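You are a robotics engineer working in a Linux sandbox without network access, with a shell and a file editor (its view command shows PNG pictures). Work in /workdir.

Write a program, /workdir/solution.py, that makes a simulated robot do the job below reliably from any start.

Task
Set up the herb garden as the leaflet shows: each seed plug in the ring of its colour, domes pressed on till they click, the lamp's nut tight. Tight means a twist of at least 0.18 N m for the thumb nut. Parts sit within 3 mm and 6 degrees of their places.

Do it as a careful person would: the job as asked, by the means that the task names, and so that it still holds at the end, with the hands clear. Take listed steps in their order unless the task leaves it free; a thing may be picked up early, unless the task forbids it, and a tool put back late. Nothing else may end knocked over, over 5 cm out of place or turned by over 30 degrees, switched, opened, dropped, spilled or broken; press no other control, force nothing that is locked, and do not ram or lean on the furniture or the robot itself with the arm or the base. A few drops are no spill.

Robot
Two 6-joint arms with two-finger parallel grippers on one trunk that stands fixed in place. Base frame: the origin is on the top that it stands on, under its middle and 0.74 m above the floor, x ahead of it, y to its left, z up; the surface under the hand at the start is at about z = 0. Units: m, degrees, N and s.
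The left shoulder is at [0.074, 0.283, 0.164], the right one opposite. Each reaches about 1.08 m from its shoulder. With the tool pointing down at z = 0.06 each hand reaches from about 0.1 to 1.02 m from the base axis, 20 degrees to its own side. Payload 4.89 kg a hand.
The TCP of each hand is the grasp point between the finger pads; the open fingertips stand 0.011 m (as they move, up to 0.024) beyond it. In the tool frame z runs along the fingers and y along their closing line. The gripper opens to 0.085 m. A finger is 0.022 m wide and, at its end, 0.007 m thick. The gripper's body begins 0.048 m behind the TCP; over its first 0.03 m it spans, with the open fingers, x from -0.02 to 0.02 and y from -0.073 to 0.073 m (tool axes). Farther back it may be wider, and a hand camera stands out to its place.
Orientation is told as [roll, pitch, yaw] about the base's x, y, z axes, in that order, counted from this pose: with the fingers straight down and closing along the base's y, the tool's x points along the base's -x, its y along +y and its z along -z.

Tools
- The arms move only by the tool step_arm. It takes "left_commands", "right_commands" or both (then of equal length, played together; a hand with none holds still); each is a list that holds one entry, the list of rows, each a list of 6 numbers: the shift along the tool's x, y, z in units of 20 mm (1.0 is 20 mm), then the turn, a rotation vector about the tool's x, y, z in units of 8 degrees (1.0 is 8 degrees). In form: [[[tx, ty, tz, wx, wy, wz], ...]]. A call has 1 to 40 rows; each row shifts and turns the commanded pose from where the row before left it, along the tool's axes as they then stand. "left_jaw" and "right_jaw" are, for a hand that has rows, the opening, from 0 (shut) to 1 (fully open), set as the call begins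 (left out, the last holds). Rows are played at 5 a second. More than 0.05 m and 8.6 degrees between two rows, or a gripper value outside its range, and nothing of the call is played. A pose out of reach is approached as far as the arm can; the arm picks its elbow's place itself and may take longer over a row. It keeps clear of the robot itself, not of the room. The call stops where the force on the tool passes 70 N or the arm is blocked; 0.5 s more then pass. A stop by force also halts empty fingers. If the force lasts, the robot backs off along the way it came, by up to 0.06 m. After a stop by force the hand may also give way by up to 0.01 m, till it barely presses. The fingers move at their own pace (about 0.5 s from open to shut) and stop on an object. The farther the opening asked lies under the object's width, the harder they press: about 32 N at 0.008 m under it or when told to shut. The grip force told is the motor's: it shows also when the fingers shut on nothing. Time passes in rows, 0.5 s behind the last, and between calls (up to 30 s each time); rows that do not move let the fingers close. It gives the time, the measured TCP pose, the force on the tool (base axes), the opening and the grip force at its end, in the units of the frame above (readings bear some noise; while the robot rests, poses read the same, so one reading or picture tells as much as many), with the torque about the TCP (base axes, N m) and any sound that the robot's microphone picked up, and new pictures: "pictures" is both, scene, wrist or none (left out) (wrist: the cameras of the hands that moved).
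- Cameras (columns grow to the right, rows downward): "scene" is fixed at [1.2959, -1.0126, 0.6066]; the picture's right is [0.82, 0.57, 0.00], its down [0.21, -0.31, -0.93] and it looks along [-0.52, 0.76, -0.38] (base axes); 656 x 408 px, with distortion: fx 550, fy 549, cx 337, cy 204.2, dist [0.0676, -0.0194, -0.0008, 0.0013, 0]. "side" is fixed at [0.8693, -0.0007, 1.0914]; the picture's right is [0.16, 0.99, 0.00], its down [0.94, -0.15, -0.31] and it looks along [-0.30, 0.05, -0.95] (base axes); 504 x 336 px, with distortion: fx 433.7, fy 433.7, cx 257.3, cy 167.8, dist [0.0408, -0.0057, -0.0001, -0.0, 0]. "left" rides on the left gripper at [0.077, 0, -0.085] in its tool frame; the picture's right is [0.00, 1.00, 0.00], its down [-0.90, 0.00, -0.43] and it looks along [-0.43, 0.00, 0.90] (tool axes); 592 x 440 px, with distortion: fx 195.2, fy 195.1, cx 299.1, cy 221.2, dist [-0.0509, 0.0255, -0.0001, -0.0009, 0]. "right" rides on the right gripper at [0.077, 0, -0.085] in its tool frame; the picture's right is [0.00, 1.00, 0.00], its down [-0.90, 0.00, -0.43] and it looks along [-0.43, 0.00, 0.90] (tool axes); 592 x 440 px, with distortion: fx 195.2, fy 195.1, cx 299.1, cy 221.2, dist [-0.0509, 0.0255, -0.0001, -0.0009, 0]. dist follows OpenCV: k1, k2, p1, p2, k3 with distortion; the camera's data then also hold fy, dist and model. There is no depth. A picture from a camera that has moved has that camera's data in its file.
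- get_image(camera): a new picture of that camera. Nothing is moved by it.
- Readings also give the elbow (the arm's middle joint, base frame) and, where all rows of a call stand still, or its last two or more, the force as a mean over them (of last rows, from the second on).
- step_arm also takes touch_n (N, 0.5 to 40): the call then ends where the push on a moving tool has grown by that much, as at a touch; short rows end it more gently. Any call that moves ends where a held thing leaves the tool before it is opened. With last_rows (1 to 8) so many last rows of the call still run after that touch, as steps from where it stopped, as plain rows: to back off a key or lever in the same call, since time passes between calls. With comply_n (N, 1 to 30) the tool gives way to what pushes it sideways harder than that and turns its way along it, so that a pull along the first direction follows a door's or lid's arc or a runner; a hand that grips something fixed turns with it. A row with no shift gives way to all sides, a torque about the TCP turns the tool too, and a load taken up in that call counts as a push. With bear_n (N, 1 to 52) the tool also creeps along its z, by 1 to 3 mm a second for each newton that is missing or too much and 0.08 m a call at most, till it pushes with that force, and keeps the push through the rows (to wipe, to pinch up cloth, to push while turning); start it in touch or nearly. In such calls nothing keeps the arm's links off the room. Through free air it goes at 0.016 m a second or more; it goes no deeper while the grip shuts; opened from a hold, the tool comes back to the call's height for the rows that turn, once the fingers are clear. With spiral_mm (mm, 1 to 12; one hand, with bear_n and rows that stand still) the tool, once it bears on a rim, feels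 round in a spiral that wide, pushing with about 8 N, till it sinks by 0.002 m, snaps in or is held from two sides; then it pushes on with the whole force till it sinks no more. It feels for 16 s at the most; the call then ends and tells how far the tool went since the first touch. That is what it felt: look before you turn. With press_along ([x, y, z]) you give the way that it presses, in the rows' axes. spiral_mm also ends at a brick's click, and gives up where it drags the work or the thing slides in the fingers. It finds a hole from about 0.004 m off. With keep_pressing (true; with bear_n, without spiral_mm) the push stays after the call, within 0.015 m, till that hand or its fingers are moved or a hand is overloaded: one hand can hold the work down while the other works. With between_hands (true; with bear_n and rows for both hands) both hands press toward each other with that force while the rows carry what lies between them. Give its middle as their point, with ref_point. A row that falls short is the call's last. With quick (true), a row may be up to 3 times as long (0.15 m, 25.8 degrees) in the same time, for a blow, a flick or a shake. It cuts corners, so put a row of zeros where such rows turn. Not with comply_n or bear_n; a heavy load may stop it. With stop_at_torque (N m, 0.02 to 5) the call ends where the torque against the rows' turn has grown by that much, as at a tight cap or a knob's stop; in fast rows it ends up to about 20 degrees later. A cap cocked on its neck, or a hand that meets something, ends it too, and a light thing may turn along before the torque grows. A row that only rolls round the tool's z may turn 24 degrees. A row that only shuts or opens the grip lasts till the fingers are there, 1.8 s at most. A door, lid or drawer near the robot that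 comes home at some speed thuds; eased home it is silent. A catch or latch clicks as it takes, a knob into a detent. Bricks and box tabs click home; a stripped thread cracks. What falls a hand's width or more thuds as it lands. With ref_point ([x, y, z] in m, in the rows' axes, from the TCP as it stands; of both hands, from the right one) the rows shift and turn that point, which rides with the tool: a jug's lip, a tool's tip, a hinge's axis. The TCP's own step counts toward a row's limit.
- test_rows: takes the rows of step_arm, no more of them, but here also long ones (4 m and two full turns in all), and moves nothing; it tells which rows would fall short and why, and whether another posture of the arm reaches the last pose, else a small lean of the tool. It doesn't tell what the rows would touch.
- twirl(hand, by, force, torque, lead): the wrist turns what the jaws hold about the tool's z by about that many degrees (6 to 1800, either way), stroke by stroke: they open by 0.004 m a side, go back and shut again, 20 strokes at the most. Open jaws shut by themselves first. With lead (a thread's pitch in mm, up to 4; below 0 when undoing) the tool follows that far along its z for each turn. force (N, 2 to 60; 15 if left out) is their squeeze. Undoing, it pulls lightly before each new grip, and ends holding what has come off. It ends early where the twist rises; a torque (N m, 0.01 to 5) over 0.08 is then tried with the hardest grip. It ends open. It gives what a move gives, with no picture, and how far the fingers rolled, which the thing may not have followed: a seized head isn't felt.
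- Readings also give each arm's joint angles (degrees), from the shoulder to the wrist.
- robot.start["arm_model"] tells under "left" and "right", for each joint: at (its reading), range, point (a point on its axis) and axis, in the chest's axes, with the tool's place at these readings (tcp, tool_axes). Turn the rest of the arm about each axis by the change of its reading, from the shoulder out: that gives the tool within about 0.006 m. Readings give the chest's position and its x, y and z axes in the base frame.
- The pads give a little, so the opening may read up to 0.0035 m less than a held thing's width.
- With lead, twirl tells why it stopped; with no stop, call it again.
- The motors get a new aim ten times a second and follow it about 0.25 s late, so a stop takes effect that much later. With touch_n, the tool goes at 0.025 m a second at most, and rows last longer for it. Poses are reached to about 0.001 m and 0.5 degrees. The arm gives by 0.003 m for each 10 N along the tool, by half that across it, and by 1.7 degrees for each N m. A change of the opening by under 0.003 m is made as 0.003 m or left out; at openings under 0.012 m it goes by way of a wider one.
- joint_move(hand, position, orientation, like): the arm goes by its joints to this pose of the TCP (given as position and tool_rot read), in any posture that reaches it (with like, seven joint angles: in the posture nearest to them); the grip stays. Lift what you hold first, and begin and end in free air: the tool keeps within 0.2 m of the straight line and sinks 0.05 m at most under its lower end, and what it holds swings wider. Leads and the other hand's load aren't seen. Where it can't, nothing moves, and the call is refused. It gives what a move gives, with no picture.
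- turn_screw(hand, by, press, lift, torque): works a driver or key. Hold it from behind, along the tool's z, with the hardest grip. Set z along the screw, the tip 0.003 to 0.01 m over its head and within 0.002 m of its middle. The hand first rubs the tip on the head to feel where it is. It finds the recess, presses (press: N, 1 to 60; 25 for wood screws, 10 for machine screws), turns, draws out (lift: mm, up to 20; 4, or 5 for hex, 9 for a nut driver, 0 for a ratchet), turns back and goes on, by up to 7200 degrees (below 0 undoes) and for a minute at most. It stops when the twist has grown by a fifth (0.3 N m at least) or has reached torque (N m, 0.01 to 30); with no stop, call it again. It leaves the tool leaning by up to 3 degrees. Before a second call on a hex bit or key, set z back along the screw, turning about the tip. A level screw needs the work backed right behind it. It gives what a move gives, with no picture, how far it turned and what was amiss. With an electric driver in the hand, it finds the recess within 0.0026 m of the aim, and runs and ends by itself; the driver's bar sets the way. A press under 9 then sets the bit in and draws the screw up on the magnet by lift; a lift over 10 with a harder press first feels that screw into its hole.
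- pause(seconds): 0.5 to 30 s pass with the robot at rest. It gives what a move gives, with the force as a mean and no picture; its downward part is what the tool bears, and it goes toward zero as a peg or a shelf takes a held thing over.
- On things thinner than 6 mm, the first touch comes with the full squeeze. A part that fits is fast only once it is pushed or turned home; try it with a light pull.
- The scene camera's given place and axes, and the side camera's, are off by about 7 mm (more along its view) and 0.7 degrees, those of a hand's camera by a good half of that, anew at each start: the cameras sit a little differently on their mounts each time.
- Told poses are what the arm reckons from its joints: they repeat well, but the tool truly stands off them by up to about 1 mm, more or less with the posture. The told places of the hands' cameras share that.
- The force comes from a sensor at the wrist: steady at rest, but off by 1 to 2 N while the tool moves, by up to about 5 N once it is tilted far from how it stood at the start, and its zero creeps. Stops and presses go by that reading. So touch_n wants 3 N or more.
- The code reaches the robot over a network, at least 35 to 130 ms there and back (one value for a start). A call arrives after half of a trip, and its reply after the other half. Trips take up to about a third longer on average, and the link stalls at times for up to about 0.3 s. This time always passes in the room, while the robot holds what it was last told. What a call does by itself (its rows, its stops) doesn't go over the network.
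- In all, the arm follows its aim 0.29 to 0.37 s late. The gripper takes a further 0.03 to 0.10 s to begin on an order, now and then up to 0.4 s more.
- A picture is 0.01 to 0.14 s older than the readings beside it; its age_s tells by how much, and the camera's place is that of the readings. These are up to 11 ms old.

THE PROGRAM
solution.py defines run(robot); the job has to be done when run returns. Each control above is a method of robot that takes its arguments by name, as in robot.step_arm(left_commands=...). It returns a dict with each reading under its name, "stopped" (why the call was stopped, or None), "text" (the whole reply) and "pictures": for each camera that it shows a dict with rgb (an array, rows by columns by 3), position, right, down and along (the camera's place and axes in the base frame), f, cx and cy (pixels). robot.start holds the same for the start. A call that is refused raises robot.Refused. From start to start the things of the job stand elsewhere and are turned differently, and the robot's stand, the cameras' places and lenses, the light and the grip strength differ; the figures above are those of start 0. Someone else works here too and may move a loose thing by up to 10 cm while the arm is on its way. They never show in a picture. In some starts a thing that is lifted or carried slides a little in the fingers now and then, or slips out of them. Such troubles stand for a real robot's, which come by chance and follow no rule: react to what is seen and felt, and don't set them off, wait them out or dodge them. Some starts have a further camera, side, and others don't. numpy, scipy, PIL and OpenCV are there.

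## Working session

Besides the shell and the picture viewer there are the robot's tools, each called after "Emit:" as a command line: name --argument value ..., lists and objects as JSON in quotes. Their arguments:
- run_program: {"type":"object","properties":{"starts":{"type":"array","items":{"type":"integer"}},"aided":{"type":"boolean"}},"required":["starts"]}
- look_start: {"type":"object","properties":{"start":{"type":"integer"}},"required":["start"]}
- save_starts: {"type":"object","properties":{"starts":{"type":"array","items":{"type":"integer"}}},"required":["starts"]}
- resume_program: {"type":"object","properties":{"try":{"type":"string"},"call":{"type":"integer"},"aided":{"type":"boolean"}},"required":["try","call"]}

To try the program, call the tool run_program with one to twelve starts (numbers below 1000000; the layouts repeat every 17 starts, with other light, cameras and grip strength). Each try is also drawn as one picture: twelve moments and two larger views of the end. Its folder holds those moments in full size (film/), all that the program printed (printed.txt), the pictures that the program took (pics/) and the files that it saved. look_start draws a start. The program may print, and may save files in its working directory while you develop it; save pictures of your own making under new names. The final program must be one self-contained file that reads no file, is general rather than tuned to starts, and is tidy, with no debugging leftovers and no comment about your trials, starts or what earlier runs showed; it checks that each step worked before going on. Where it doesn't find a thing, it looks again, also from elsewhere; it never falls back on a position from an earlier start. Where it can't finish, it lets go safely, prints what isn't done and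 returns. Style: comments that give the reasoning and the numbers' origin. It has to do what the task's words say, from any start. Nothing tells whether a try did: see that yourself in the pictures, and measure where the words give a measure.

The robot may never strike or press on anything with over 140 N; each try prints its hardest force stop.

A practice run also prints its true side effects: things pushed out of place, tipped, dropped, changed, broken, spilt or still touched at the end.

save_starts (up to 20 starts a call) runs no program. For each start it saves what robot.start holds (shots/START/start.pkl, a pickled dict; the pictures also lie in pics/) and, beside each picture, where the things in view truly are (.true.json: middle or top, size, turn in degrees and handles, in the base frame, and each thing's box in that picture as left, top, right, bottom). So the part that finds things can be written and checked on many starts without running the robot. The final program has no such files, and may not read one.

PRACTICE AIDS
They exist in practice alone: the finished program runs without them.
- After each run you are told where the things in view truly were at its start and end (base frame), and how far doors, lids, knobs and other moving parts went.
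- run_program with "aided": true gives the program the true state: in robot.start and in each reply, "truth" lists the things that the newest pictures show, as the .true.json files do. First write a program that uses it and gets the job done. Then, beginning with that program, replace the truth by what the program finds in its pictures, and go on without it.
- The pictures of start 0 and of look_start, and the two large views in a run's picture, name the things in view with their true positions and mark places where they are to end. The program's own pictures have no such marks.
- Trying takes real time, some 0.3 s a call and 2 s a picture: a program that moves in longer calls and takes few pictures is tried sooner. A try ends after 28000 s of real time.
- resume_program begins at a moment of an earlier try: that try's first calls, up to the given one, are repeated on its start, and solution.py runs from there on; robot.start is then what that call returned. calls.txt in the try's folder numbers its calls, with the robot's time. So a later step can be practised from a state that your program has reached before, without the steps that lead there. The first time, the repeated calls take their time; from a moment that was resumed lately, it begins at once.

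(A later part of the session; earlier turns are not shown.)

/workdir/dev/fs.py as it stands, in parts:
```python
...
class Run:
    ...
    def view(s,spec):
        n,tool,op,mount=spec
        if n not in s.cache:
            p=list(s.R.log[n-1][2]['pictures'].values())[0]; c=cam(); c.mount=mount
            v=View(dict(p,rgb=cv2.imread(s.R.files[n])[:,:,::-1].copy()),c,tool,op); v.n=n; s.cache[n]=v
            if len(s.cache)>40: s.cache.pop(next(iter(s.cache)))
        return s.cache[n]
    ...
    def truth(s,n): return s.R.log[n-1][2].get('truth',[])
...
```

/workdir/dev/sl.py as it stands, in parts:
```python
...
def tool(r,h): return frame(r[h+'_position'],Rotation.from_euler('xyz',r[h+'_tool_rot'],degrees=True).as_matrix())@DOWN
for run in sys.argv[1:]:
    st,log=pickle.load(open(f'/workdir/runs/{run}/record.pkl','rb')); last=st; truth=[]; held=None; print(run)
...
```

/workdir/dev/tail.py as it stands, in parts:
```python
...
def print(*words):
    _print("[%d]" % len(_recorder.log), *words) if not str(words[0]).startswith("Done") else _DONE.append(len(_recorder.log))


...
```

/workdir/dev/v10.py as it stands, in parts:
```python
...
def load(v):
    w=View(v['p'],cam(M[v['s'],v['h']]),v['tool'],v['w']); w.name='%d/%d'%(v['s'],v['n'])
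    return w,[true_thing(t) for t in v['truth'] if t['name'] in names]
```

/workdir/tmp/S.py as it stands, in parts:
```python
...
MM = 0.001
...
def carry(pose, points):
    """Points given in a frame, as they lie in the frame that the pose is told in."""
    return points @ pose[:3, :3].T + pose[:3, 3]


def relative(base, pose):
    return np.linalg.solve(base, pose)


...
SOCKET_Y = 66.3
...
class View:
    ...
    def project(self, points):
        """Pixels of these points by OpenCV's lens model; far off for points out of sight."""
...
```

```bash
cd /workdir/dev && python3 fs.py 014_start7 237 316 | cut -c1-210 | head -150
```

```text
#237 t562 r r28  p[349.8,-450.2,379.1] [0.3,0.2,0.0] F[-0.2,0.7,0.4] w58.0 g0  
#238 t568 l r30 jaw=0.376 p[555.5,283.1,127.2] [0.1,36.9,83.4] F[0.5,-0.6,2.7] w31.6 g0  
     fit[358] measure v[239] 1.00 post (531.7 72.6 22.6) yaw 173.7 tilt 91.3 moved [-0.3, 0.8, 1.3] err [-0.7, 0.3, -1.9] true yaw 174 tilt 90
#240 t571 l r9  p[547.7,222.9,62.4] [-0.2,37.3,83.7] F[0.7,-1.2,2.6] w31.6 g0  
     fit[361] measure v[239, 241] 1.00 post (531.8 72.5 21.9) yaw 173.7 tilt 90.4 moved [0.0, 0.0, 1.1] err [-0.7, 0.3, -0.8] true yaw 174 tilt 90
#242 t572 l r3  p[547.5,222.8,62.3] [-0.6,36.3,83.5] F[0.3,-1.1,2.5] w31.6 g0  
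#243 t574 l r3  p[547.5,222.9,62.3] [-0.6,36.3,83.5] F[0.6,-0.8,2.5] w31.6 g0  
#244 t575 l r3  p[547.5,222.9,62.3] [-0.6,36.3,83.5] F[0.3,-1.1,2.9] w31.6 g0  
#245 t578 l r12 touch_n=4 p[548.0,223.4,35.2] [-0.6,36.3,83.5] F[0.7,-0.9,2.5] w31.6 g0  
#246 t580 l r4 jaw=0.0 p[548.0,223.4,35.1] [-0.6,36.3,83.5] F[0.2,-0.5,2.5] w22.0 g37  
#247 t589 l r40  p[532.0,-28.0,250.7] [-0.9,-54.0,-73.9] F[0.6,-0.2,2.2] w22.0 g36  
#248 t590 l r2  p[532.0,-29.3,250.6] [-0.3,-53.9,-74.8] F[0.7,-0.7,2.4] w22.0 g37  
     fit[362] trial v[249] 0.89 post (536.7 -42.7 98.9) yaw 14.9 tilt 0.3 moved [0.6, 0.1, 0.0] err [1.1, -0.8, 0.4] true yaw 15 tilt 0
     fit[363] follow_garden v[249] 0.78 tank (552.7 -107.4 0.0) yaw 14.7 tilt 0.0 moved [0.9, -0.3, 0.0] err [1.8, 0.6, -0.5] true yaw 16 tilt 0
     fit[364] seat v[249] 0.51 tank (552.0 -107.1 -0.0) yaw 14.8 tilt 0.0 moved [-0.7, 0.2, -0.0] err [1.1, 0.8, -0.5] true yaw 16 tilt 0
#250 t592 l r5  p[531.9,-29.4,232.4] [-1.0,-53.7,-74.2] F[0.4,-1.0,2.7] w22.0 g37  
     fit[365] trial v[251] 0.88 post (535.4 -42.5 80.7) yaw 14.9 tilt 0.3 moved [0.0, -0.0, 0.0] err [0.8, -0.9, 1.2] true yaw 15 tilt 1
     fit[366] follow_garden v[251] 0.81 tank (552.6 -107.6 0.0) yaw 14.8 tilt 0.0 moved [-0.1, -0.2, 0.0] err [1.7, 0.4, -0.5] true yaw 16 tilt 0
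     fit[367] seat v[249, 251] 0.62 tank (552.0 -107.3 -0.0) yaw 14.9 tilt 0.0 moved [-0.6, 0.3, -0.0] err [1.1, 0.7, -0.5] true yaw 16 tilt 0
#252 t594 l r3  p[531.0,-30.0,232.2] [-1.0,-53.7,-74.2] F[0.4,-0.7,2.4] w22.0 g37  
#253 t597 l r25 touch_n=4 p[530.6,-29.2,205.4] [-1.0,-53.8,-74.2] F[1.0,-1.9,1.8] w22.0 g37 stopped in row 14 (left hand): the force on the tool changed 
#254 t598 l r3 bear_n=6 p[530.5,-29.4,204.3] [-1.0,-53.8,-74.2] F[0.5,-1.1,2.4] w22.0 g37  
#255 t600 l r3  p[530.6,-29.4,231.6] [-1.0,-53.7,-74.2] F[0.3,-1.0,2.2] w22.0 g36  
#256 t602 l r7  p[531.0,-29.3,231.7] [-1.0,-53.7,-74.2] F[0.6,-1.1,2.5] w22.0 g37  
     fit[368] trial v[257] 0.86 post (535.1 -43.8 80.1) yaw 14.9 tilt 0.4 moved [0.2, -0.3, 0.1] err [1.1, -1.1, 0.6] true yaw 15 tilt 1
     fit[369] follow_garden v[257] 0.79 tank (552.3 -107.4 0.0) yaw 14.8 tilt 0.0 moved [-0.3, 0.2, 0.0] err [1.4, 0.5, -0.5] true yaw 16 tilt 0
     fit[370] seat v[249, 257] 0.61 tank (551.8 -107.1 -0.0) yaw 14.9 tilt 0.0 moved [-0.5, 0.3, -0.0] err [0.9, 0.8, -0.5] true yaw 16 tilt 0
#258 t604 l r3  p[531.0,-29.3,231.7] [-1.0,-53.7,-74.2] F[0.5,-0.9,2.1] w22.0 g37  
#259 t605 l r3  p[531.1,-29.7,232.6] [-1.3,-53.2,-74.0] F[0.6,-0.9,2.1] w22.0 g37  
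#260 t609 l r25 touch_n=4 p[530.9,-29.8,198.1] [-1.2,-53.3,-74.0] F[1.2,-2.0,1.9] w22.0 g37 stopped in row 16 (left hand): the force on the tool changed 
#261 t610 l r3 bear_n=6 p[531.2,-30.1,196.9] [-1.3,-53.3,-74.0] F[0.7,-1.5,2.7] w22.0 g37  
#262 t611 l r11 touch_n=4 p[530.9,-30.0,195.8] [-1.2,-53.3,-74.0] F[1.1,-1.6,0.2] w22.0 g37 stopped in row 3 (left hand): the force on the tool changed  
#263 t612 l r3 bear_n=6 p[531.1,-30.0,194.5] [-1.3,-53.3,-73.9] F[1.5,-2.9,3.1] w22.0 g37  
#264 t613 l r10 touch_n=4 p[530.9,-30.0,194.0] [-1.2,-53.3,-73.9] F[1.1,-1.8,2.0] w22.0 g37 stopped in row 3 (left hand): the force on the tool changed  
#265 t615 l r3 bear_n=6 p[531.0,-30.1,192.7] [-1.2,-53.2,-74.0] F[1.3,-1.9,3.1] w22.0 g36  
#266 t616 l r9 touch_n=4 p[530.7,-30.1,191.8] [-1.2,-53.2,-73.9] F[1.3,-1.2,0.6] w22.0 g37 stopped in row 3 (left hand): the force on the tool changed  
#267 t617 l r3 bear_n=6 p[531.2,-30.1,190.5] [-1.3,-53.2,-73.9] F[0.6,-1.1,2.8] w22.0 g37  
#268 t618 l r8 touch_n=4 p[531.0,-30.2,189.3] [-1.3,-53.2,-73.9] F[1.0,-1.5,1.7] w22.0 g37 stopped in row 3 (left hand): the force on the tool changed  
#269 t620 l r3 bear_n=6 p[530.8,-29.9,188.8] [-1.2,-53.4,-73.7] F[2.3,-3.1,6.0] w22.0 g36  
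#270 t621 l r4  p[530.8,-29.8,231.1] [-1.2,-53.3,-74.3] F[0.7,-0.9,2.1] w22.0 g37  
#271 t623 l r7  p[530.3,-29.2,232.6] [-0.4,-53.4,-74.9] F[0.1,-1.1,2.5] w22.0 g37  
     fit[371] trial v[272] 0.89 post (535.5 -43.4 81.0) yaw 14.7 tilt 0.5 moved [0.1, -0.2, 0.1] err [1.6, -0.9, 1.5] true yaw 15 tilt 1
     fit[372] follow_garden v[272] 0.79 tank (552.3 -107.5 0.0) yaw 14.8 tilt 0.0 moved [-0.0, -0.0, 0.0] err [1.4, 0.5, -0.5] true yaw 16 tilt 0
     fit[373] seat v[249, 272] 0.60 tank (551.8 -107.1 -0.0) yaw 14.8 tilt 0.0 moved [-0.6, 0.3, -0.0] err [0.9, 0.8, -0.5] true yaw 16 tilt 0
#273 t625 l r3  p[529.8,-28.5,232.3] [-0.7,-53.0,-74.7] F[0.8,-0.9,2.6] w22.0 g37  
#274 t626 l r3  p[530.4,-28.0,232.3] [-0.7,-53.0,-74.6] F[0.4,-1.0,2.7] w22.0 g37  
#275 t628 l r25 touch_n=4 p[530.7,-28.4,225.2] [-0.9,-53.5,-74.5] F[1.0,-0.6,2.3] w22.0 g37 stopped in row 5 (left hand): the force on the tool changed  
#276 t629 l r3 bear_n=6 p[530.4,-28.8,225.1] [-0.7,-53.3,-74.7] F[-0.2,-1.5,5.3] w22.0 g37  
#277 t630 l r2  p[530.3,-28.9,231.0] [-0.4,-53.1,-74.9] F[0.5,-0.9,1.9] w22.0 g37  
#278 t632 l r7  p[530.5,-29.5,232.5] [-0.7,-52.6,-74.6] F[0.4,-1.0,2.8] w22.0 g37  
     fit[374] trial v[279] 0.90 post (534.7 -42.4 80.7) yaw 14.8 tilt 0.2 moved [0.0, -0.1, 0.0] err [1.6, -0.9, 1.2] true yaw 15 tilt 0
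     fit[375] follow_garden v[279] 0.78 tank (552.6 -107.4 0.0) yaw 14.8 tilt 0.0 moved [0.3, 0.1, 0.0] err [1.7, 0.6, -0.5] true yaw 16 tilt 0
     fit[376] seat v[249, 279] 0.61 tank (551.9 -107.1 -0.0) yaw 14.8 tilt 0.0 moved [-0.8, 0.3, -0.0] err [1.0, 0.9, -0.5] true yaw 16 tilt 0
#280 t634 l r3  p[530.8,-30.3,232.5] [-0.7,-52.6,-74.6] F[0.4,-0.9,2.6] w22.0 g37  
#281 t638 l r25 touch_n=4 p[530.6,-30.8,197.0] [-0.7,-52.7,-74.6] F[0.8,-0.9,2.2] w22.0 g37 stopped in row 16 (left hand): the force on the tool changed 
#282 t639 l r3 bear_n=6 p[530.6,-30.9,196.2] [-0.7,-52.7,-74.7] F[1.2,-0.8,2.5] w22.0 g36  
#283 t641 l r3  p[530.3,-30.2,231.3] [-0.7,-52.6,-74.6] F[0.7,-1.2,1.5] w22.0 g37  
#284 t643 l r7  p[531.2,-29.8,232.3] [-0.7,-52.6,-74.7] F[0.6,-1.0,2.6] w22.0 g37  
     fit[377] trial v[285] 0.89 post (535.4 -42.8 80.5) yaw 14.6 tilt 0.2 moved [0.1, -0.0, 0.0] err [1.3, -1.2, 1.0] true yaw 15 tilt 0
     fit[378] follow_garden v[285] 0.80 tank (552.4 -107.6 0.0) yaw 14.7 tilt 0.0 moved [-0.2, -0.2, 0.0] err [1.6, 0.4, -0.5] true yaw 16 tilt 0
     fit[379] seat v[249, 285] 0.59 tank (551.8 -107.2 -0.0) yaw 14.8 tilt 0.0 moved [-0.6, 0.4, -0.0] err [0.9, 0.7, -0.5] true yaw 16 tilt 0
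#286 t644 l r3  p[531.9,-29.2,231.9] [-0.7,-52.6,-74.6] F[0.4,-0.8,2.3] w22.0 g36  
#287 t646 l r3  p[531.9,-29.2,232.0] [-0.7,-52.6,-74.6] F[0.5,-0.7,2.7] w22.0 g37  
#288 t648 l r25 touch_n=4 p[531.7,-29.4,225.2] [-1.3,-52.7,-74.2] F[0.3,-0.9,2.7] w22.0 g37 stopped in row 5 (left hand): the force on the tool changed  
#289 t649 l r3 bear_n=6 p[531.6,-29.2,225.3] [-1.3,-52.8,-74.3] F[-0.5,-1.3,6.0] w22.0 g37  
#290 t650 l r2  p[531.7,-29.2,231.4] [-0.5,-52.6,-74.9] F[0.6,-0.6,2.0] w22.0 g37  
#291 t652 l r7  p[531.1,-30.2,232.1] [-0.5,-52.6,-74.9] F[0.6,-1.0,2.5] w22.0 g36  
     fit[380] trial v[292] 0.91 post (535.5 -43.2 80.3) yaw 14.6 tilt 0.2 moved [-0.0, 0.0, 0.0] err [1.3, -0.6, 0.8] true yaw 15 tilt 0
     fit[381] follow_garden v[292] 0.80 tank (552.5 -107.7 0.0) yaw 14.7 tilt 0.0 moved [0.1, -0.1, 0.0] err [1.7, 0.3, -0.5] true yaw 16 tilt 0
     fit[382] seat v[249, 292] 0.59 tank (551.9 -107.2 -0.0) yaw 14.8 tilt 0.0 moved [-0.7, 0.5, -0.0] err [1.0, 0.7, -0.5] true yaw 16 tilt 0
#293 t654 l r3  p[529.5,-30.0,232.0] [-0.5,-52.6,-74.9] F[0.6,-1.0,2.7] w22.0 g36  
#294 t656 l r25 touch_n=4 p[529.7,-30.1,213.8] [-0.4,-52.6,-74.9] F[0.9,-0.5,2.3] w22.0 g37 stopped in row 9 (left hand): the force on the tool changed  
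#295 t658 l r3 bear_n=6 p[529.7,-30.1,212.8] [-0.4,-52.6,-74.9] F[0.6,-1.1,2.9] w22.0 g37  
#296 t659 l r2  p[529.0,-29.8,231.2] [-0.5,-52.6,-74.9] F[0.7,-0.9,1.4] w22.0 g37  
#297 t661 l r7  p[531.0,-29.4,232.7] [-1.3,-52.7,-73.8] F[0.7,-0.7,2.5] w22.0 g37  
     fit[383] trial v[298] 0.91 post (534.7 -43.8 81.0) yaw 15.1 tilt 0.4 moved [0.1, -0.2, 0.1] err [1.1, -1.1, 1.5] true yaw 15 tilt 1
     fit[384] follow_garden v[298] 0.79 tank (552.1 -107.6 0.0) yaw 14.8 tilt 0.0 moved [-0.4, 0.1, 0.0] err [1.2, 0.3, -0.5] true yaw 16 tilt 0
     fit[385] seat v[249, 298] 0.59 tank (551.7 -107.2 -0.0) yaw 14.8 tilt 0.0 moved [-0.5, 0.4, -0.0] err [0.8, 0.8, -0.5] true yaw 16 tilt 0
#299 t663 l r3  p[530.5,-27.0,232.1] [-0.5,-52.5,-74.4] F[0.3,-0.9,2.4] w22.0 g37  
#300 t664 l r25 touch_n=4 p[530.2,-28.0,225.4] [-0.7,-53.0,-74.3] F[1.1,-2.3,3.5] w22.0 g37 stopped in row 5 (left hand): the force on the tool changed  
#301 t666 l r3 bear_n=6 p[530.3,-27.3,225.8] [-0.6,-53.1,-74.3] F[0.9,-2.7,6.1] w22.0 g37  
#302 t667 l r2  p[530.5,-27.3,231.7] [-0.9,-52.6,-74.0] F[0.7,-1.1,1.8] w22.0 g37  
#303 t669 l r7  p[531.0,-29.4,232.3] [-1.1,-52.1,-74.4] F[1.0,-0.7,2.5] w22.0 g37  
     fit[386] trial v[304] 0.89 post (534.5 -42.4 80.5) yaw 14.6 tilt 0.3 moved [0.0, -0.1, 0.0] err [0.9, -0.8, 1.0] true yaw 15 tilt 1
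     fit[387] follow_garden v[304] 0.77 tank (552.4 -107.2 0.0) yaw 14.8 tilt 0.0 moved [0.3, 0.4, 0.0] err [1.5, 0.7, -0.5] true yaw 16 tilt 0
     fit[388] seat v[249, 304] 0.59 tank (551.8 -107.1 -0.0) yaw 14.8 tilt 0.1 moved [-0.7, 0.2, -0.0] err [0.9, 0.9, -0.5] true yaw 16 tilt 0
#305 t671 l r3  p[531.5,-31.7,232.5] [-1.1,-52.1,-74.4] F[0.8,-0.5,2.4] w22.0 g37  
#306 t672 l r25 touch_n=4 p[531.4,-31.6,226.0] [-1.1,-52.1,-74.4] F[0.7,-1.0,2.1] w22.0 g37 stopped in row 5 (left hand): the force on the tool changed  
#307 t674 l r3 bear_n=6 p[531.3,-31.4,223.7] [-1.1,-52.1,-74.4] F[0.5,-0.7,1.9] w22.0 g36  
#308 t677 l r22 touch_n=4 p[531.2,-31.8,189.0] [-1.1,-52.1,-74.4] F[0.8,-1.1,2.0] w22.0 g36 stopped in row 17 (left hand): the force on the tool changed 
#309 t679 l r3 bear_n=6 p[531.3,-31.7,187.3] [-1.1,-52.1,-74.4] F[-0.2,-0.9,2.4] w22.0 g38  
#310 t680 l r7 touch_n=4 p[531.1,-31.7,182.5] [-1.1,-52.1,-74.4] F[1.2,-1.4,2.1] w22.0 g37 stopped in row 4 (left hand): the force on the tool changed  
#311 t682 l r3 bear_n=6 p[530.9,-31.6,180.9] [-1.0,-52.1,-74.5] F[0.7,-0.9,3.1] w22.0 g37  
#312 t683 l r5 touch_n=4 p[530.9,-31.5,177.9] [-1.0,-52.3,-74.5] F[0.7,-1.3,3.6] w22.0 g37 stopped in row 4 (left hand): the force on the tool changed  
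#313 t684 l r3 bear_n=6 p[530.9,-31.5,177.9] [-1.0,-52.3,-74.5] F[0.3,-1.3,5.5] w22.0 g37  
#314 t686 l r3 jaw=0.376 p[531.5,-32.1,176.9] [-1.3,-51.8,-74.3] F[0.8,-0.8,3.3] w31.9 g0  
#315 t690 l r18 jaw=0.471 p[535.2,-43.7,301.4] [-0.2,-0.1,-74.4] F[0.5,0.3,-0.5] w40.0 g0  
     fit[389] sits v[316] 1.00 post (533.3 -43.4 25.0) yaw 15.0 tilt 0.2 moved [-1.5, -0.9, -0.0] err [0.4, 0.1, -0.5] true yaw 15 tilt 0
```

```bash
cd /workdir/dev && cat > q8.py <<'EOF'
"""the sinks of a step: q8.py RUN from to"""
import sys,pickle,numpy as np
st,log=pickle.load(open('/workdir/runs/%s/record.pkl'%sys.argv[1],'rb'))
out='';last=None
for i in range(int(sys.argv[2]),min(int(sys.argv[3]),len(log))+1):
    nm,a,r,_=log[i-1]
    if nm!='step_arm': continue
    h='left' if 'left_commands' in a else 'right'
    p=np.array(r[h+'_position'])*1000;F=r[h+'_ft_force']
    if 'touch_n' in a or 'bear_n' in a:
        if not out: out='#%d xy %.1f %.1f z%.1f F0 %s:'%(i,*last[0],last[1]) if last else '#'
        out+=' %s%.1f(%.1f,%.1f,%.1f)'%('T' if 'touch_n' in a else 'P',p[2],*F) if 'bear_n' in a else ' T%.1f%s'%(p[2],'' if r['stopped'] else '-')
    elif out: print(out); out=''
    last=(p,F)
print(out)
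EOF
for a in "11 236 278" "15 241 272" "19 229 264" "20 232 276" "14 260 285" "9 309 530"; do set -- $a; echo "== $1"; python3 q8.py 014_start$1 $2 $3 | cut -c1-420; done
```

```text
== 11
#242 xy 536.9 268.6 z62.8 F0 [0.8, 0.9, 1.2]: T32.8-
#250 xy 549.4 -167.6 z230.7 F0 [1.2, 1.3, 1.1]: T208.7 P206.6(0.9,1.3,3.7) T204.4 P203.6(1.6,0.6,7.5)
#260 xy 549.1 -168.4 z230.5 F0 [0.7, 2.3, 0.1]: T222.5 P219.3(1.1,1.0,0.4) T206.8 P204.0(2.3,2.4,1.5) T203.0 P202.5(1.8,2.5,5.4)
#270 xy 549.2 -170.2 z230.5 F0 [0.8, 2.3, 0.2]: T222.7 P218.7(0.8,1.7,0.2) T179.5 P177.1(2.2,0.3,1.4) T176.0 P175.3(1.8,-0.1,3.8)

== 15
#247 xy 540.9 369.7 z65.3 F0 [0.3, 0.9, -1.0]: T37.7-
#255 xy 479.4 -11.9 z231.7 F0 [0.0, -0.3, -0.6]: T192.7 P190.4(1.4,-0.8,-0.3) T190.1 P189.1(2.7,-1.1,1.5)
#264 xy 479.9 -12.5 z232.6 F0 [-0.5, -0.3, -0.5]: T224.1 P221.6(0.9,0.6,-0.4) T183.0 P179.3(-0.4,0.1,-0.6) T176.8 P176.8(1.3,-0.6,5.8)

== 19
#236 xy 497.9 245.3 z65.6 F0 [0.4, -0.7, 0.6]: T39.3-
#246 xy 500.5 -33.8 z231.4 F0 [1.4, 0.0, 0.1]: T209.0 P205.8(2.2,0.7,0.6) T205.5 P201.9(1.7,-0.4,0.6) T200.1 P196.9(1.5,0.3,0.9) T195.6 P191.9(2.3,-0.5,0.0) T190.1 P186.6(2.2,0.1,0.4) T184.8 P180.9(2.3,-0.4,0.2) T179.1 P176.4(1.4,-0.1,3.2) T176.4 P176.4(1.0,0.2,7.0)

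== 20
#238 xy 547.1 250.2 z60.0 F0 [-1.5, 0.4, 0.4]: T30.6-
#245 xy 445.5 -120.9 z235.1 F0 [-1.0, 2.3, -0.5]: T228.9 P228.9(-1.1,2.4,6.2)
#252 xy 446.5 -121.4 z234.3 F0 [-1.3, 2.6, -0.7]: T192.7 P192.6(1.2,4.1,5.8)
#258 xy 445.4 -121.4 z234.1 F0 [-1.5, 2.3, -1.2]: T226.0 P221.1(0.7,3.5,-0.5) T207.4 P207.2(-1.3,3.7,8.1)
#268 xy 447.7 -121.6 z234.7 F0 [-1.3, 2.1, -1.4]: T199.9 P192.6(-0.5,2.8,1.3) T189.1 P185.7(0.1,3.4,2.3) T180.4 P179.3(-1.0,4.2,5.7)

== 14
#268 xy 537.2 333.9 z61.4 F0 [-1.0, 0.2, 1.4]: T34.9-
#277 xy 593.8 36.4 z232.4 F0 [-4.5, 0.3, 1.2]: T226.3 P224.7(-2.7,0.5,1.0) T191.1 P188.8(-3.8,-0.1,1.2) T179.2 P178.8(-3.8,1.1,4.9)

== 9
#317 xy 552.0 314.6 z61.8 F0 [-0.9, -1.6, 1.1]: T35.6-
#324 xy 476.9 -104.5 z231.6 F0 [-0.2, -0.1, 1.4]: T225.6 P225.6(-0.5,0.3,4.7)
#332 xy 477.1 -104.2 z231.2 F0 [-1.3, -0.3, 1.2]: T225.7 P225.7(-0.4,0.5,4.7)
#340 xy 476.0 -106.2 z230.3 F0 [-0.2, -0.1, 1.0]: T225.5 P225.5(-0.7,0.3,5.5)
#346 xy 477.3 -103.6 z230.2 F0 [-0.3, -0.6, 1.4]: T224.2 P222.7(-0.4,2.2,4.2) T208.1 P208.1(0.9,1.0,5.0)
#354 xy 475.0 -104.6 z230.5 F0 [-0.1, -0.3, 0.7]: T225.8 P225.8(-0.6,-0.5,6.6)
#362 xy 478.2 -105.5 z230.3 F0 [-0.4, -0.3, 1.2]: T224.0 P224.0(0.1,2.5,5.1)
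#368 xy 475.8 -107.5 z230.7 F0 [-0.5, -0.5, 1.1]: T225.8 P225.8(-0.9,1.2,4.8)
#374 xy 478.1 -102.9 z230.4 F0 [-1.0, -0.4, 1.9]: T223.0 P223.1(-1.1,1.2,6.8)
#379 xy 550.3 314.6 z51.0 F0 [-1.7, -1.8, 0.2]: T35.2
#386 xy 550.7 313.7 z62.4 F0 [-1.2, -1.7, 0.7]: T34.4-
#395 xy 477.3 -104.1 z230.7 F0 [-1.2, 0.4, 0.9]: T225.8 P225.8(-1.2,0.3,5.0)
#401 xy 477.0 -103.7 z231.4 F0 [-1.2, -0.3, 1.2]: T225.6 P225.6(-0.8,0.0,4.7)
#407 xy 476.5 -105.7 z231.3 F0 [-0.4, -0.1, 1.3]: T225.8 P225.8(-0.3,-0.4,5.1)
#413 xy 476.5 -103.3 z231.1 F0 [-0.3, 0.2, 1.0]: T223.8 P221.7(-0.4,1.0,1.1) T206.9 P206.9(0.9,3.1,5.8)
#422 xy 475.4 -103.9 z231.1 F0 [-0.1, 0.0, 1.0]: T226.0 P226.0(-1.1,0.5,6.6)
#428 xy 477.3 -104.8 z230.9 F0 [-0.8, 0.8, 1.4]: T224.2 P223.3(0.3,1.6,5.0)
#435 xy 475.8 -107.2 z231.1 F0 [-0.5, 0.4, 1.4]: T225.9 P225.9(-1.1,0.0,5.3)
#441 xy 478.0 -102.6 z231.3 F0 [-0.6, 0.5, 1.3]: T222.9 P220.8(-0.2,0.9,0.5) T206.2 P205.4(-1.0,1.5,5.3)
#448 xy 551.2 314.2 z50.6 F0 [-1.7, -1.3, 0.2]: T34.4
#455 xy 552.0 313.7 z62.2 F0 [-1.9, -1.7, 0.2]: T34.4-
#468 xy 556.2 315.7 z61.8 F0 [-2.0, -1.8, -0.1]: T34.7-
#475 xy 477.3 -103.4 z232.8 F0 [-0.7, 0.8, 0.8]: T226.5 P223.8(-0.4,1.8,1.2) T213.6 P213.7(0.2,1.2,5.3)
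#483 xy 476.8 -103.4 z232.5 F0 [-0.2, 0.8, 1.6]: T225.4 P222.9(-1.2,2.2,1.4) T212.6 P212.8(0.0,1.4,4.4)
#491 xy 476.4 -104.8 z232.9 F0 [-0.8, 1.1, 0.8]: T215.3 P214.2(-1.0,0.9,2.8)
#498 xy 477.6 -102.5 z233.2 F0 [-0.5, 0.8, 0.8]: T228.1 P228.1(-2.2,0.0,7.3)
#505 xy 476.0 -103.0 z232.6 F0 [-0.5, 0.3, 1.1]: T231.5 P231.5(-1.4,0.6,4.9)
#512 xy 478.2 -103.6 z232.6 F0 [-1.2, 0.4, 1.2]: T231.2 P231.1(-1.7,0.8,6.6)
#518 xy 476.8 -105.5 z233.5 F0 [-0.3, 0.5, 0.8]: T229.0 P229.0(-1.2,0.8,7.0)
#526 xy 478.8 -100.4 z233.5 F0 [-1.2, 0.8, 1.0]: T179.0 P179.0(-1.8,1.1,4.4)
```

```bash
cd /workdir/dev && python3 fs.py 014_start9 309 333 | cut -c1-210; python3 fs.py 014_start9 448 476 | cut -c1-210
```

```text
#309 t714 r r26  p[351.3,-401.2,379.1] [0.0,-0.1,0.3] F[-1.2,0.1,-0.9] w58.1 g0  
#310 t721 l r29 jaw=0.376 p[559.0,374.9,129.4] [-1.1,36.0,83.0] F[-1.2,-1.2,0.1] w31.7 g0  
     fit[1250] measure v[311] 0.98 post (535.7 164.9 21.0) yaw 173.8 tilt 90.4 moved [0.3, 0.8, -1.0] err [0.9, 0.8, -1.7] true yaw 174 tilt 90
#312 t723 l r9  p[552.6,314.3,61.5] [-0.9,36.6,83.0] F[-1.4,-1.6,0.6] w31.7 g0  
     fit[1252] measure v[311, 313] 0.97 post (535.5 164.9 21.1) yaw 173.8 tilt 90.0 moved [-0.1, -0.0, 0.8] err [0.8, 0.8, -1.0] true yaw 174 tilt 90
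#314 t725 l r3  p[551.9,314.7,61.8] [-1.4,36.3,82.7] F[-1.2,-1.5,1.1] w31.7 g0  
#315 t726 l r3  p[551.9,314.6,61.8] [-1.4,36.3,82.7] F[-1.3,-1.8,1.0] w31.7 g0  
#316 t728 l r3  p[552.0,314.6,61.8] [-1.1,36.0,83.2] F[-0.9,-1.6,1.1] w31.7 g0  
#317 t731 l r11 touch_n=4 p[552.3,314.3,35.6] [-1.1,36.0,83.2] F[-2.1,-1.4,0.5] w31.7 g0  
#318 t732 l r4 jaw=0.0 p[552.3,314.3,35.6] [-1.1,36.0,83.2] F[-2.1,-1.2,0.6] w22.1 g36  
#319 t741 l r36  p[480.0,-102.4,250.6] [-0.2,-53.7,67.5] F[0.1,-0.7,1.1] w22.1 g36  
     fit[1253] trial v[320] 0.87 post (484.8 -90.9 100.2) yaw 157.4 tilt 0.9 moved [-0.0, -0.2, -0.1] err [0.6, 0.7, 0.7] true yaw 158 tilt 0
     fit[1254] follow_garden v[320] 0.73 tank (509.6 -26.8 -0.0) yaw 157.4 tilt 0.0 moved [-0.2, 0.2, -0.0] err [0.2, -1.3, -0.5] true yaw 158 tilt 0
     fit[1255] seat v[320] 0.42 tank (508.9 -28.4 0.0) yaw 157.5 tilt 0.0 moved [-0.6, -1.6, -0.0] err [-0.4, -2.9, -0.5] true yaw 158 tilt 0
#321 t743 l r5  p[477.9,-103.9,231.6] [-0.2,-54.6,67.5] F[-0.2,0.2,1.6] w22.1 g35  
     fit[1256] trial v[322] 0.85 post (483.5 -90.2 81.4) yaw 157.4 tilt 0.1 moved [0.0, 0.1, -0.0] err [0.7, 0.8, -0.1] true yaw 157 tilt 1
     fit[1343] trial v[322] 0.86 post (483.8 -89.8 76.6) yaw 157.3 tilt 2.8 moved [0.2, 0.7, 0.2] err [3.0, 6.4, -5.0] true yaw 157 tilt 1
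     fit[1348] follow_garden v[322] 0.72 tank (508.9 -27.7 -0.0) yaw 157.5 tilt 0.0 moved [-0.6, -0.9, -0.0] err [-0.4, -2.2, -0.5] true yaw 158 tilt 0
     fit[1349] seat v[320, 322] 0.71 tank (507.9 -29.8 0.0) yaw 157.5 tilt 0.1 moved [-1.0, -2.1, -0.0] err [-1.4, -4.3, -0.5] true yaw 158 tilt 0
#323 t746 l r3  p[476.9,-104.5,231.6] [-0.2,-54.6,67.5] F[-0.2,-0.1,1.4] w22.1 g35  
#324 t748 l r25 touch_n=4 p[477.1,-104.5,225.6] [-0.3,-54.7,67.5] F[-0.3,0.3,2.8] w22.1 g36 stopped in row 5 (left hand): the force on the tool changed  
#325 t749 l r3 bear_n=6 p[477.0,-104.6,225.6] [-0.3,-54.7,67.5] F[-0.5,0.3,4.7] w22.1 g36  
#326 t750 l r2  p[477.0,-104.5,229.9] [-0.2,-54.6,67.5] F[0.0,-0.1,1.0] w22.1 g35  
#327 t753 l r7  p[476.3,-105.0,230.3] [-0.2,-54.6,68.0] F[-0.4,-0.3,0.7] w22.1 g36  
     fit[1350] trial v[328] 0.85 post (481.8 -91.1 80.1) yaw 157.9 tilt 0.1 moved [0.0, 0.1, 0.0] err [1.0, 0.8, 0.6] true yaw 158 tilt 1
     fit[1351] follow_garden v[328] 0.75 tank (509.2 -27.2 -0.0) yaw 157.6 tilt 0.0 moved [0.3, 0.5, -0.0] err [-0.1, -1.6, -0.5] true yaw 158 tilt 0
     fit[1352] seat v[320, 328] 0.60 tank (507.9 -29.7 0.0) yaw 157.4 tilt 0.1 moved [-1.4, -2.5, -0.0] err [-1.4, -4.2, -0.5] true yaw 158 tilt 0
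#329 t754 l r3  p[476.3,-104.9,230.3] [-0.2,-54.6,68.0] F[-0.5,-0.1,0.7] w22.1 g36  
#330 t756 l r3  p[476.3,-104.9,230.3] [-0.2,-54.6,68.0] F[-0.5,-0.1,0.8] w22.1 g36  
#331 t757 l r3  p[477.1,-104.2,231.2] [-0.2,-54.6,68.0] F[-1.3,-0.3,1.2] w22.1 g36  
#332 t759 l r25 touch_n=4 p[477.1,-104.2,225.7] [-0.4,-54.6,68.1] F[-0.2,0.4,2.4] w22.1 g36 stopped in row 5 (left hand): the force on the tool changed  
#333 t760 l r3 bear_n=6 p[477.0,-104.3,225.7] [-0.4,-54.7,68.1] F[-0.4,0.5,4.7] w22.1 g36  
#448 t948 l r11 touch_n=4 p[551.4,314.2,34.4] [-1.4,37.6,83.1] F[-2.2,-1.6,1.0] w22.1 g36 stopped in row 10 (left hand): the force on the tool changed 
#449 t950 l r3 jaw=0.378 p[551.4,314.0,34.5] [-1.5,36.8,83.0] F[-1.5,-1.4,-0.1] w32.0 g0  
#450 t953 l r10 jaw=0.376 p[559.0,375.0,129.9] [-1.2,36.6,83.3] F[-1.7,-1.9,-0.7] w32.0 g0  
     fit[1769] measure v[451] 1.00 post (535.5 164.1 21.8) yaw 173.8 tilt 91.0 moved [0.1, -0.1, -0.3] err [0.8, -0.1, -2.2] true yaw 174 tilt 90
#452 t955 l r9  p[552.0,313.7,62.1] [-1.2,36.6,83.3] F[-1.6,-1.3,0.2] w32.0 g0  
     fit[1771] measure v[451, 453] 0.99 post (535.5 164.0 21.4) yaw 173.8 tilt 90.5 moved [-0.1, -0.0, 0.7] err [0.8, -0.2, -1.6] true yaw 174 tilt 90
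#454 t957 l r3  p[552.0,313.7,62.2] [-1.2,36.6,83.3] F[-1.9,-1.7,0.2] w32.0 g0  
#455 t960 l r12 touch_n=4 p[552.2,313.7,34.4] [-1.2,36.6,83.3] F[-1.7,-1.4,0.4] w32.0 g0  
#456 t962 l r4 jaw=0.0 p[552.2,313.7,34.4] [-1.2,36.6,83.3] F[-1.8,-1.8,0.4] w22.1 g36  
#457 t964 l r36  p[552.5,312.9,188.5] [-1.2,36.5,83.3] F[-1.8,-1.7,-1.6] w0.0 g28 stopped in row 7 (left hand): the held thing left the tool;  
#458 t966 l r3 jaw=1.0 p[552.6,313.0,188.6] [-1.1,36.6,83.3] F[-1.8,-1.8,-1.5] w85.1 g0  
#459 t971 l r22 jaw=1.0 p[589.3,236.5,240.5] [0.0,-0.2,0.1] F[-1.9,0.9,-0.4] w85.1 g0  
#461 t974 l r7 jaw=1.0 p[589.0,315.6,240.4] [0.0,-0.2,0.1] F[-1.5,0.8,-0.2] w85.1 g0  
     fit[1776] take_stock v[460, 462] 1.00 post (539.2 165.3 21.3) yaw 173.5 tilt 90.3 moved [-0.4, 0.2, 2.7] err [1.1, 0.1, -1.2] true yaw 174 tilt 90
     fit[1777] take_stock v[460, 462] 1.00 post (539.3 165.1 20.2) yaw 173.5 tilt 90.0 moved [-0.9, 4.6, 9.3] err [1.1, -0.1, -1.8] true yaw 174 tilt 90
     fit[1778] take_stock v[460, 462] 0.75 post (562.2 369.0 20.7) yaw -6.4 tilt 89.8 moved [-0.4, 0.2, 2.9] err [-1.5, -21.8, -1.0] true yaw 174 tilt 90
     fit[1779] take_stock v[460, 462] 0.75 post (562.2 369.0 20.7) yaw -6.4 tilt 89.8 moved [-0.4, 0.2, 2.9] err [-1.5, -21.8, -1.0] true yaw 174 tilt 90
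#463 t980 l r24 jaw=0.376 p[564.0,377.1,129.0] [-0.3,36.1,83.3] F[-1.9,-0.7,-0.1] w31.7 g0  
     fit[1782] measure v[464] 0.98 post (538.9 165.6 21.0) yaw 173.5 tilt 90.4 moved [-0.3, 0.2, -0.5] err [0.8, 0.3, -1.8] true yaw 174 tilt 90
#465 t983 l r9  p[556.2,315.6,61.7] [-0.7,36.5,83.0] F[-2.0,-1.9,0.0] w31.7 g0  
     fit[1784] measure v[464, 466] 0.96 post (538.9 165.5 21.2) yaw 173.5 tilt 90.2 moved [-0.1, -0.0, 0.6] err [0.7, 0.3, -1.1] true yaw 174 tilt 90
#467 t985 l r3  p[556.2,315.7,61.8] [-0.7,36.4,83.0] F[-2.0,-1.8,-0.1] w31.7 g0  
#468 t988 l r11 touch_n=4 p[556.1,316.1,34.7] [-0.7,36.5,83.0] F[-1.9,-1.3,0.4] w31.7 g0  
#469 t989 l r4 jaw=0.0 p[556.1,316.1,34.7] [-0.6,36.4,83.0] F[-1.6,-1.2,0.1] w22.1 g35  
#470 t998 l r36  p[478.4,-101.1,251.0] [-0.1,-53.8,67.6] F[-0.6,0.7,0.9] w22.1 g36  
     fit[1785] trial v[471] 0.82 post (482.8 -90.7 99.3) yaw 157.5 tilt 1.0 moved [-0.3, -0.6, -0.2] err [-0.5, -0.9, 0.8] true yaw 157 tilt 2
     fit[1803] trial v[471] 0.88 post (486.4 -81.5 96.6) yaw 157.5 tilt 3.0 moved [-0.2, -0.5, -0.1] err [0.3, 1.0, -2.1] true yaw 157 tilt 2
     fit[1877] follow_garden v[471] 0.76 tank (509.1 -26.5 -0.0) yaw 157.4 tilt 0.0 moved [-0.2, 1.1, -0.0] err [-0.2, -0.9, -0.5] true yaw 157 tilt 0
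     fit[1878] seat v[471] 0.37 tank (508.6 -28.3 0.0) yaw 157.6 tilt 0.0 moved [-0.5, -1.8, -0.0] err [-0.7, -2.8, -0.5] true yaw 157 tilt 0
#472 t1001 l r5  p[477.8,-101.7,231.5] [-0.3,-55.0,67.7] F[-0.8,0.3,1.0] w22.1 g36  
     fit[1879] trial v[473] 0.74 post (483.9 -88.0 80.1) yaw 157.4 tilt 0.4 moved [0.0, 0.2, -0.0] err [-0.7, -1.6, 1.6] true yaw 157 tilt 3
     fit[1939] trial v[473] 0.88 post (483.2 -89.8 76.6) yaw 157.5 tilt 2.3 moved [-0.3, -0.4, -0.2] err [0.5, 1.5, -2.0] true yaw 157 tilt 3
     fit[1971] follow_garden v[473] 0.76 tank (509.3 -27.4 -0.0) yaw 157.4 tilt 0.0 moved [0.2, -0.9, -0.0] err [-0.1, -1.9, -0.5] true yaw 157 tilt 0
     fit[1972] seat v[471, 473] 0.69 tank (507.8 -29.6 0.0) yaw 157.5 tilt 0.0 moved [-1.5, -2.2, -0.0] err [-1.6, -4.1, -0.5] true yaw 157 tilt 0
#474 t1005 l r3  p[477.3,-103.4,232.8] [-0.1,-52.1,67.6] F[-0.7,0.8,0.8] w22.1 g35  
#475 t1006 l r25 touch_n=4 p[476.8,-102.8,226.5] [-0.3,-52.5,67.7] F[-0.4,1.1,1.1] w22.1 g36 stopped in row 5 (left hand): the force on the tool changed  
#476 t1008 l r3 bear_n=6 p[477.1,-103.4,223.8] [-0.1,-52.8,67.7] F[-0.4,1.8,1.2] w22.1 g36  
```

```bash
cd /workdir/dev && python3 fs.py 014_start9 322 322 1348,1349 3 >/dev/null
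```

```text
(no output)
```

View /workdir/tmp/a.png

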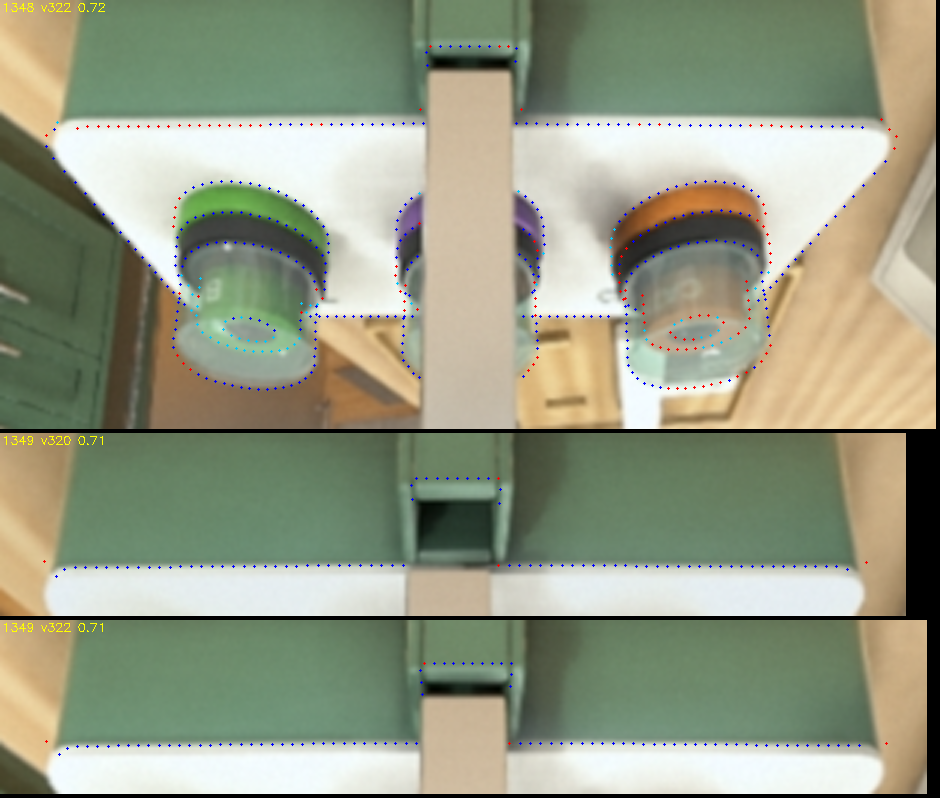

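```bash
cd /workdir/dev && cat > q9.py <<'EOF'
"""post aim: socket estimates against where the post sat"""
from fs import *
from sl import tool
import glob,os
for d in sorted(glob.glob('/workdir/runs/01[34]_start*')):
    run=os.path.basename(d)
    try: r=Run(run)
    except Exception as e: continue
    F=r.fits
    sit=[i for i,f in enumerate(F) if f['who']=='sits' and f['after'][0][0]=='post']
    if not sit: continue
    tr=[i for i,f in enumerate(F) if f['who']=='trial' and f['after'][0][0]=='post']
    fg=[i for i,f in enumerate(F) if f['who']=='follow_garden' and i>tr[0] and i<sit[0]]
    se=[i for i,f in enumerate(F) if f['who']=='seat' and i>tr[0] and i<sit[0]]
    tank0=F[fg[0]]['before'][0][1]
    sock=lambda P: carry(P,MM*np.array([0,SOCKET_Y,25]))
    loc=lambda p: np.round((p-sock(tank0))@tank0[:3,:3]*1000,1)[:2].tolist()
    # the load as used in the last attempt
    last=F[se[-1]]; load=[p for k,p in last['others'] if k=='post'][-1]; T=last['views'][-1][1]
    grasp=relative(T,load)
    n=F[sit[0]]['n']
    while 'bear_n' not in r.R.log[n-1][1]: n-=1
    h='left' if 'left_commands' in r.R.log[n-1][1] else 'right'
    foot=(tool(r.R.log[n-1][2],h)@grasp)
    tp=[t for t in r.truth(F[sit[0]]['n']) if 'post' in t['name']][0]
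    print(run,h,'follow',loc(sock(F[fg[1]]['after'][0][1])),'seat',loc(sock(F[se[1]]['after'][0][1])),'| held foot at the end',loc(foot[:3,3]),'z %.1f'%(foot[2,3]*1000),'true',loc(np.array(tp['centre'])),'sits',loc(F[sit[0]]['after'][0][1][:3,3]), 'lean %.0f'%(tool(r.R.log[n-1][2],h)[2,0]*90))
EOF
sed -i 's/^for run in sys.argv\[1:\]:/for run in sys.argv[1:] if __name__=="__main__" else []:/' sl.py; python3 q9.py
```

```text
013_start0 left follow [-0.8, 0.1] seat [-1.1, 0.5] | held foot at the end [-0.8, -0.9] z 25.5 true [-0.8, -0.7] sits [-0.9, 0.5] lean -73
013_start1 left follow [1.9, 0.1] seat [2.2, 1.2] | held foot at the end [2.0, 1.4] z 26.2 true [2.0, 0.4] sits [2.3, 1.0] lean -73
013_start13 left follow [-0.9, 0.9] seat [-0.9, 1.1] | held foot at the end [-0.5, 1.7] z 25.0 true [-0.8, 0.8] sits [-0.5, 0.7] lean -73
013_start4 left follow [-0.5, -1.0] seat [-0.2, -1.0] | held foot at the end [0.1, -1.3] z 25.7 true [-0.2, -0.7] sits [-0.0, -1.1] lean -73
013_start5 left follow [2.3, -2.2] seat [1.8, -1.7] | held foot at the end [0.9, -2.0] z 26.3 true [-1.2, -0.7] sits [-0.5, -1.7] lean -73
014_start11 left follow [0.3, -0.2] seat [0.4, -0.2] | held foot at the end [0.7, 2.1] z 25.4 true [1.5, -0.4] sits [1.5, 0.6] lean -72
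014_start14 left follow [-2.2, 1.9] seat [-0.4, 0.9] | held foot at the end [0.7, 0.9] z 27.8 true [1.1, 1.2] sits [0.1, 0.7] lean -73
014_start15 left follow [0.3, 0.1] seat [-0.5, 0.6] | held foot at the end [-0.8, 0.2] z 25.5 true [-1.1, -0.3] sits [-1.4, 0.6] lean -73
014_start16 left follow [0.4, -1.3] seat [-0.2, -1.2] | held foot at the end [0.0, -0.9] z 26.0 true [-1.5, -1.0] sits [-0.6, -1.6] lean -73
014_start19 left follow [-1.5, 2.4] seat [-0.8, 0.3] | held foot at the end [-0.3, 2.9] z 25.5 true [-0.5, 0.3] sits [-0.7, -0.0] lean -73
014_start20 left follow [1.1, 0.7] seat [1.0, 1.7] | held foot at the end [0.6, 2.4] z 25.4 true [0.7, 0.1] sits [0.1, 2.0] lean -52
014_start29 left follow [0.3, -2.0] seat [0.3, -1.9] | held foot at the end [0.3, -2.5] z 25.3 true [-0.0, -0.2] sits [0.0, -1.8] lean -73
014_start6 left follow [-1.2, -0.4] seat [-1.6, 0.2] | held foot at the end [-0.5, 1.1] z 26.2 true [0.4, -0.1] sits [-1.6, -0.5] lean -73
014_start7 left follow [0.8, -0.7] seat [0.2, -0.2] | held foot at the end [-0.4, -1.6] z 26.1 true [-1.9, -0.5] sits [-1.4, -0.0] lean -71
014_start8 left follow [-0.8, -1.2] seat [-0.4, -1.1] | held foot at the end [-0.7, -1.2] z 26.3 true [0.1, -0.1] sits [0.3, -1.4] lean -72
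014_start9 left follow [0.2, 0.9] seat [0.3, 3.3] | held foot at the end [0.4, -0.6] z 26.1 true [0.5, -1.0] sits [0.7, 3.0] lean -69
```

```bash
cd /workdir/dev && cat > q10.py <<'EOF'
from fs import *
ims=[]
for run in ('014_start9','014_start7','014_start19','014_start11'):
    r=Run(run); F=r.fits
    tr=[i for i,f in enumerate(F) if f['who']=='trial' and f['after'][0][0]=='post']
    cal=[i for i,f in enumerate(F) if f['who']=='calibrate'][-1]
    fg=[i for i,f in enumerate(F) if f['who']=='follow_garden' and i>tr[0]][:2]
    for spec,P in [(F[cal]['views'][1],F[cal]['after'][0][1]),(F[cal]['views'][2],F[cal]['after'][0][1])]+[(F[i]['views'][0],F[fg[0]]['before'][0][1]) for i in fg]:
        v=r.view(spec); c=v.project(carry(P,MM*np.array([0,SOCKET_Y,74]))); S=7;H=32
        x0,y0=int(c[0])-H,int(c[1])-H
        im=cv2.warpAffine(v.picture['rgb'],np.array([[S,0,-x0*S],[0,S,-y0*S]],float),(2*H*S,2*H*S),flags=cv2.INTER_CUBIC)
        im=np.clip(im*1.3,0,255).astype(np.uint8)
        for xs,ys in (((-15,15),(55,77.5)),((-11.8,11.8),(SOCKET_Y-7.8,SOCKET_Y+7.8))):
            for x in xs:
                for y in ys:
                    p=(v.project(carry(P,MM*np.array([x,y,74])))-(x0,y0))*S
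                    cv2.circle(im,(int(p[0]),int(p[1])),2,(255,0,0),-1)
        ims.append(im)
rows=[np.hstack(ims[i:i+4]) for i in range(0,16,4)]
cv2.imwrite('../tmp/a.png',np.vstack(rows)[:,:,::-1])
EOF
python3 q10.py
```

```text
(no output)
```

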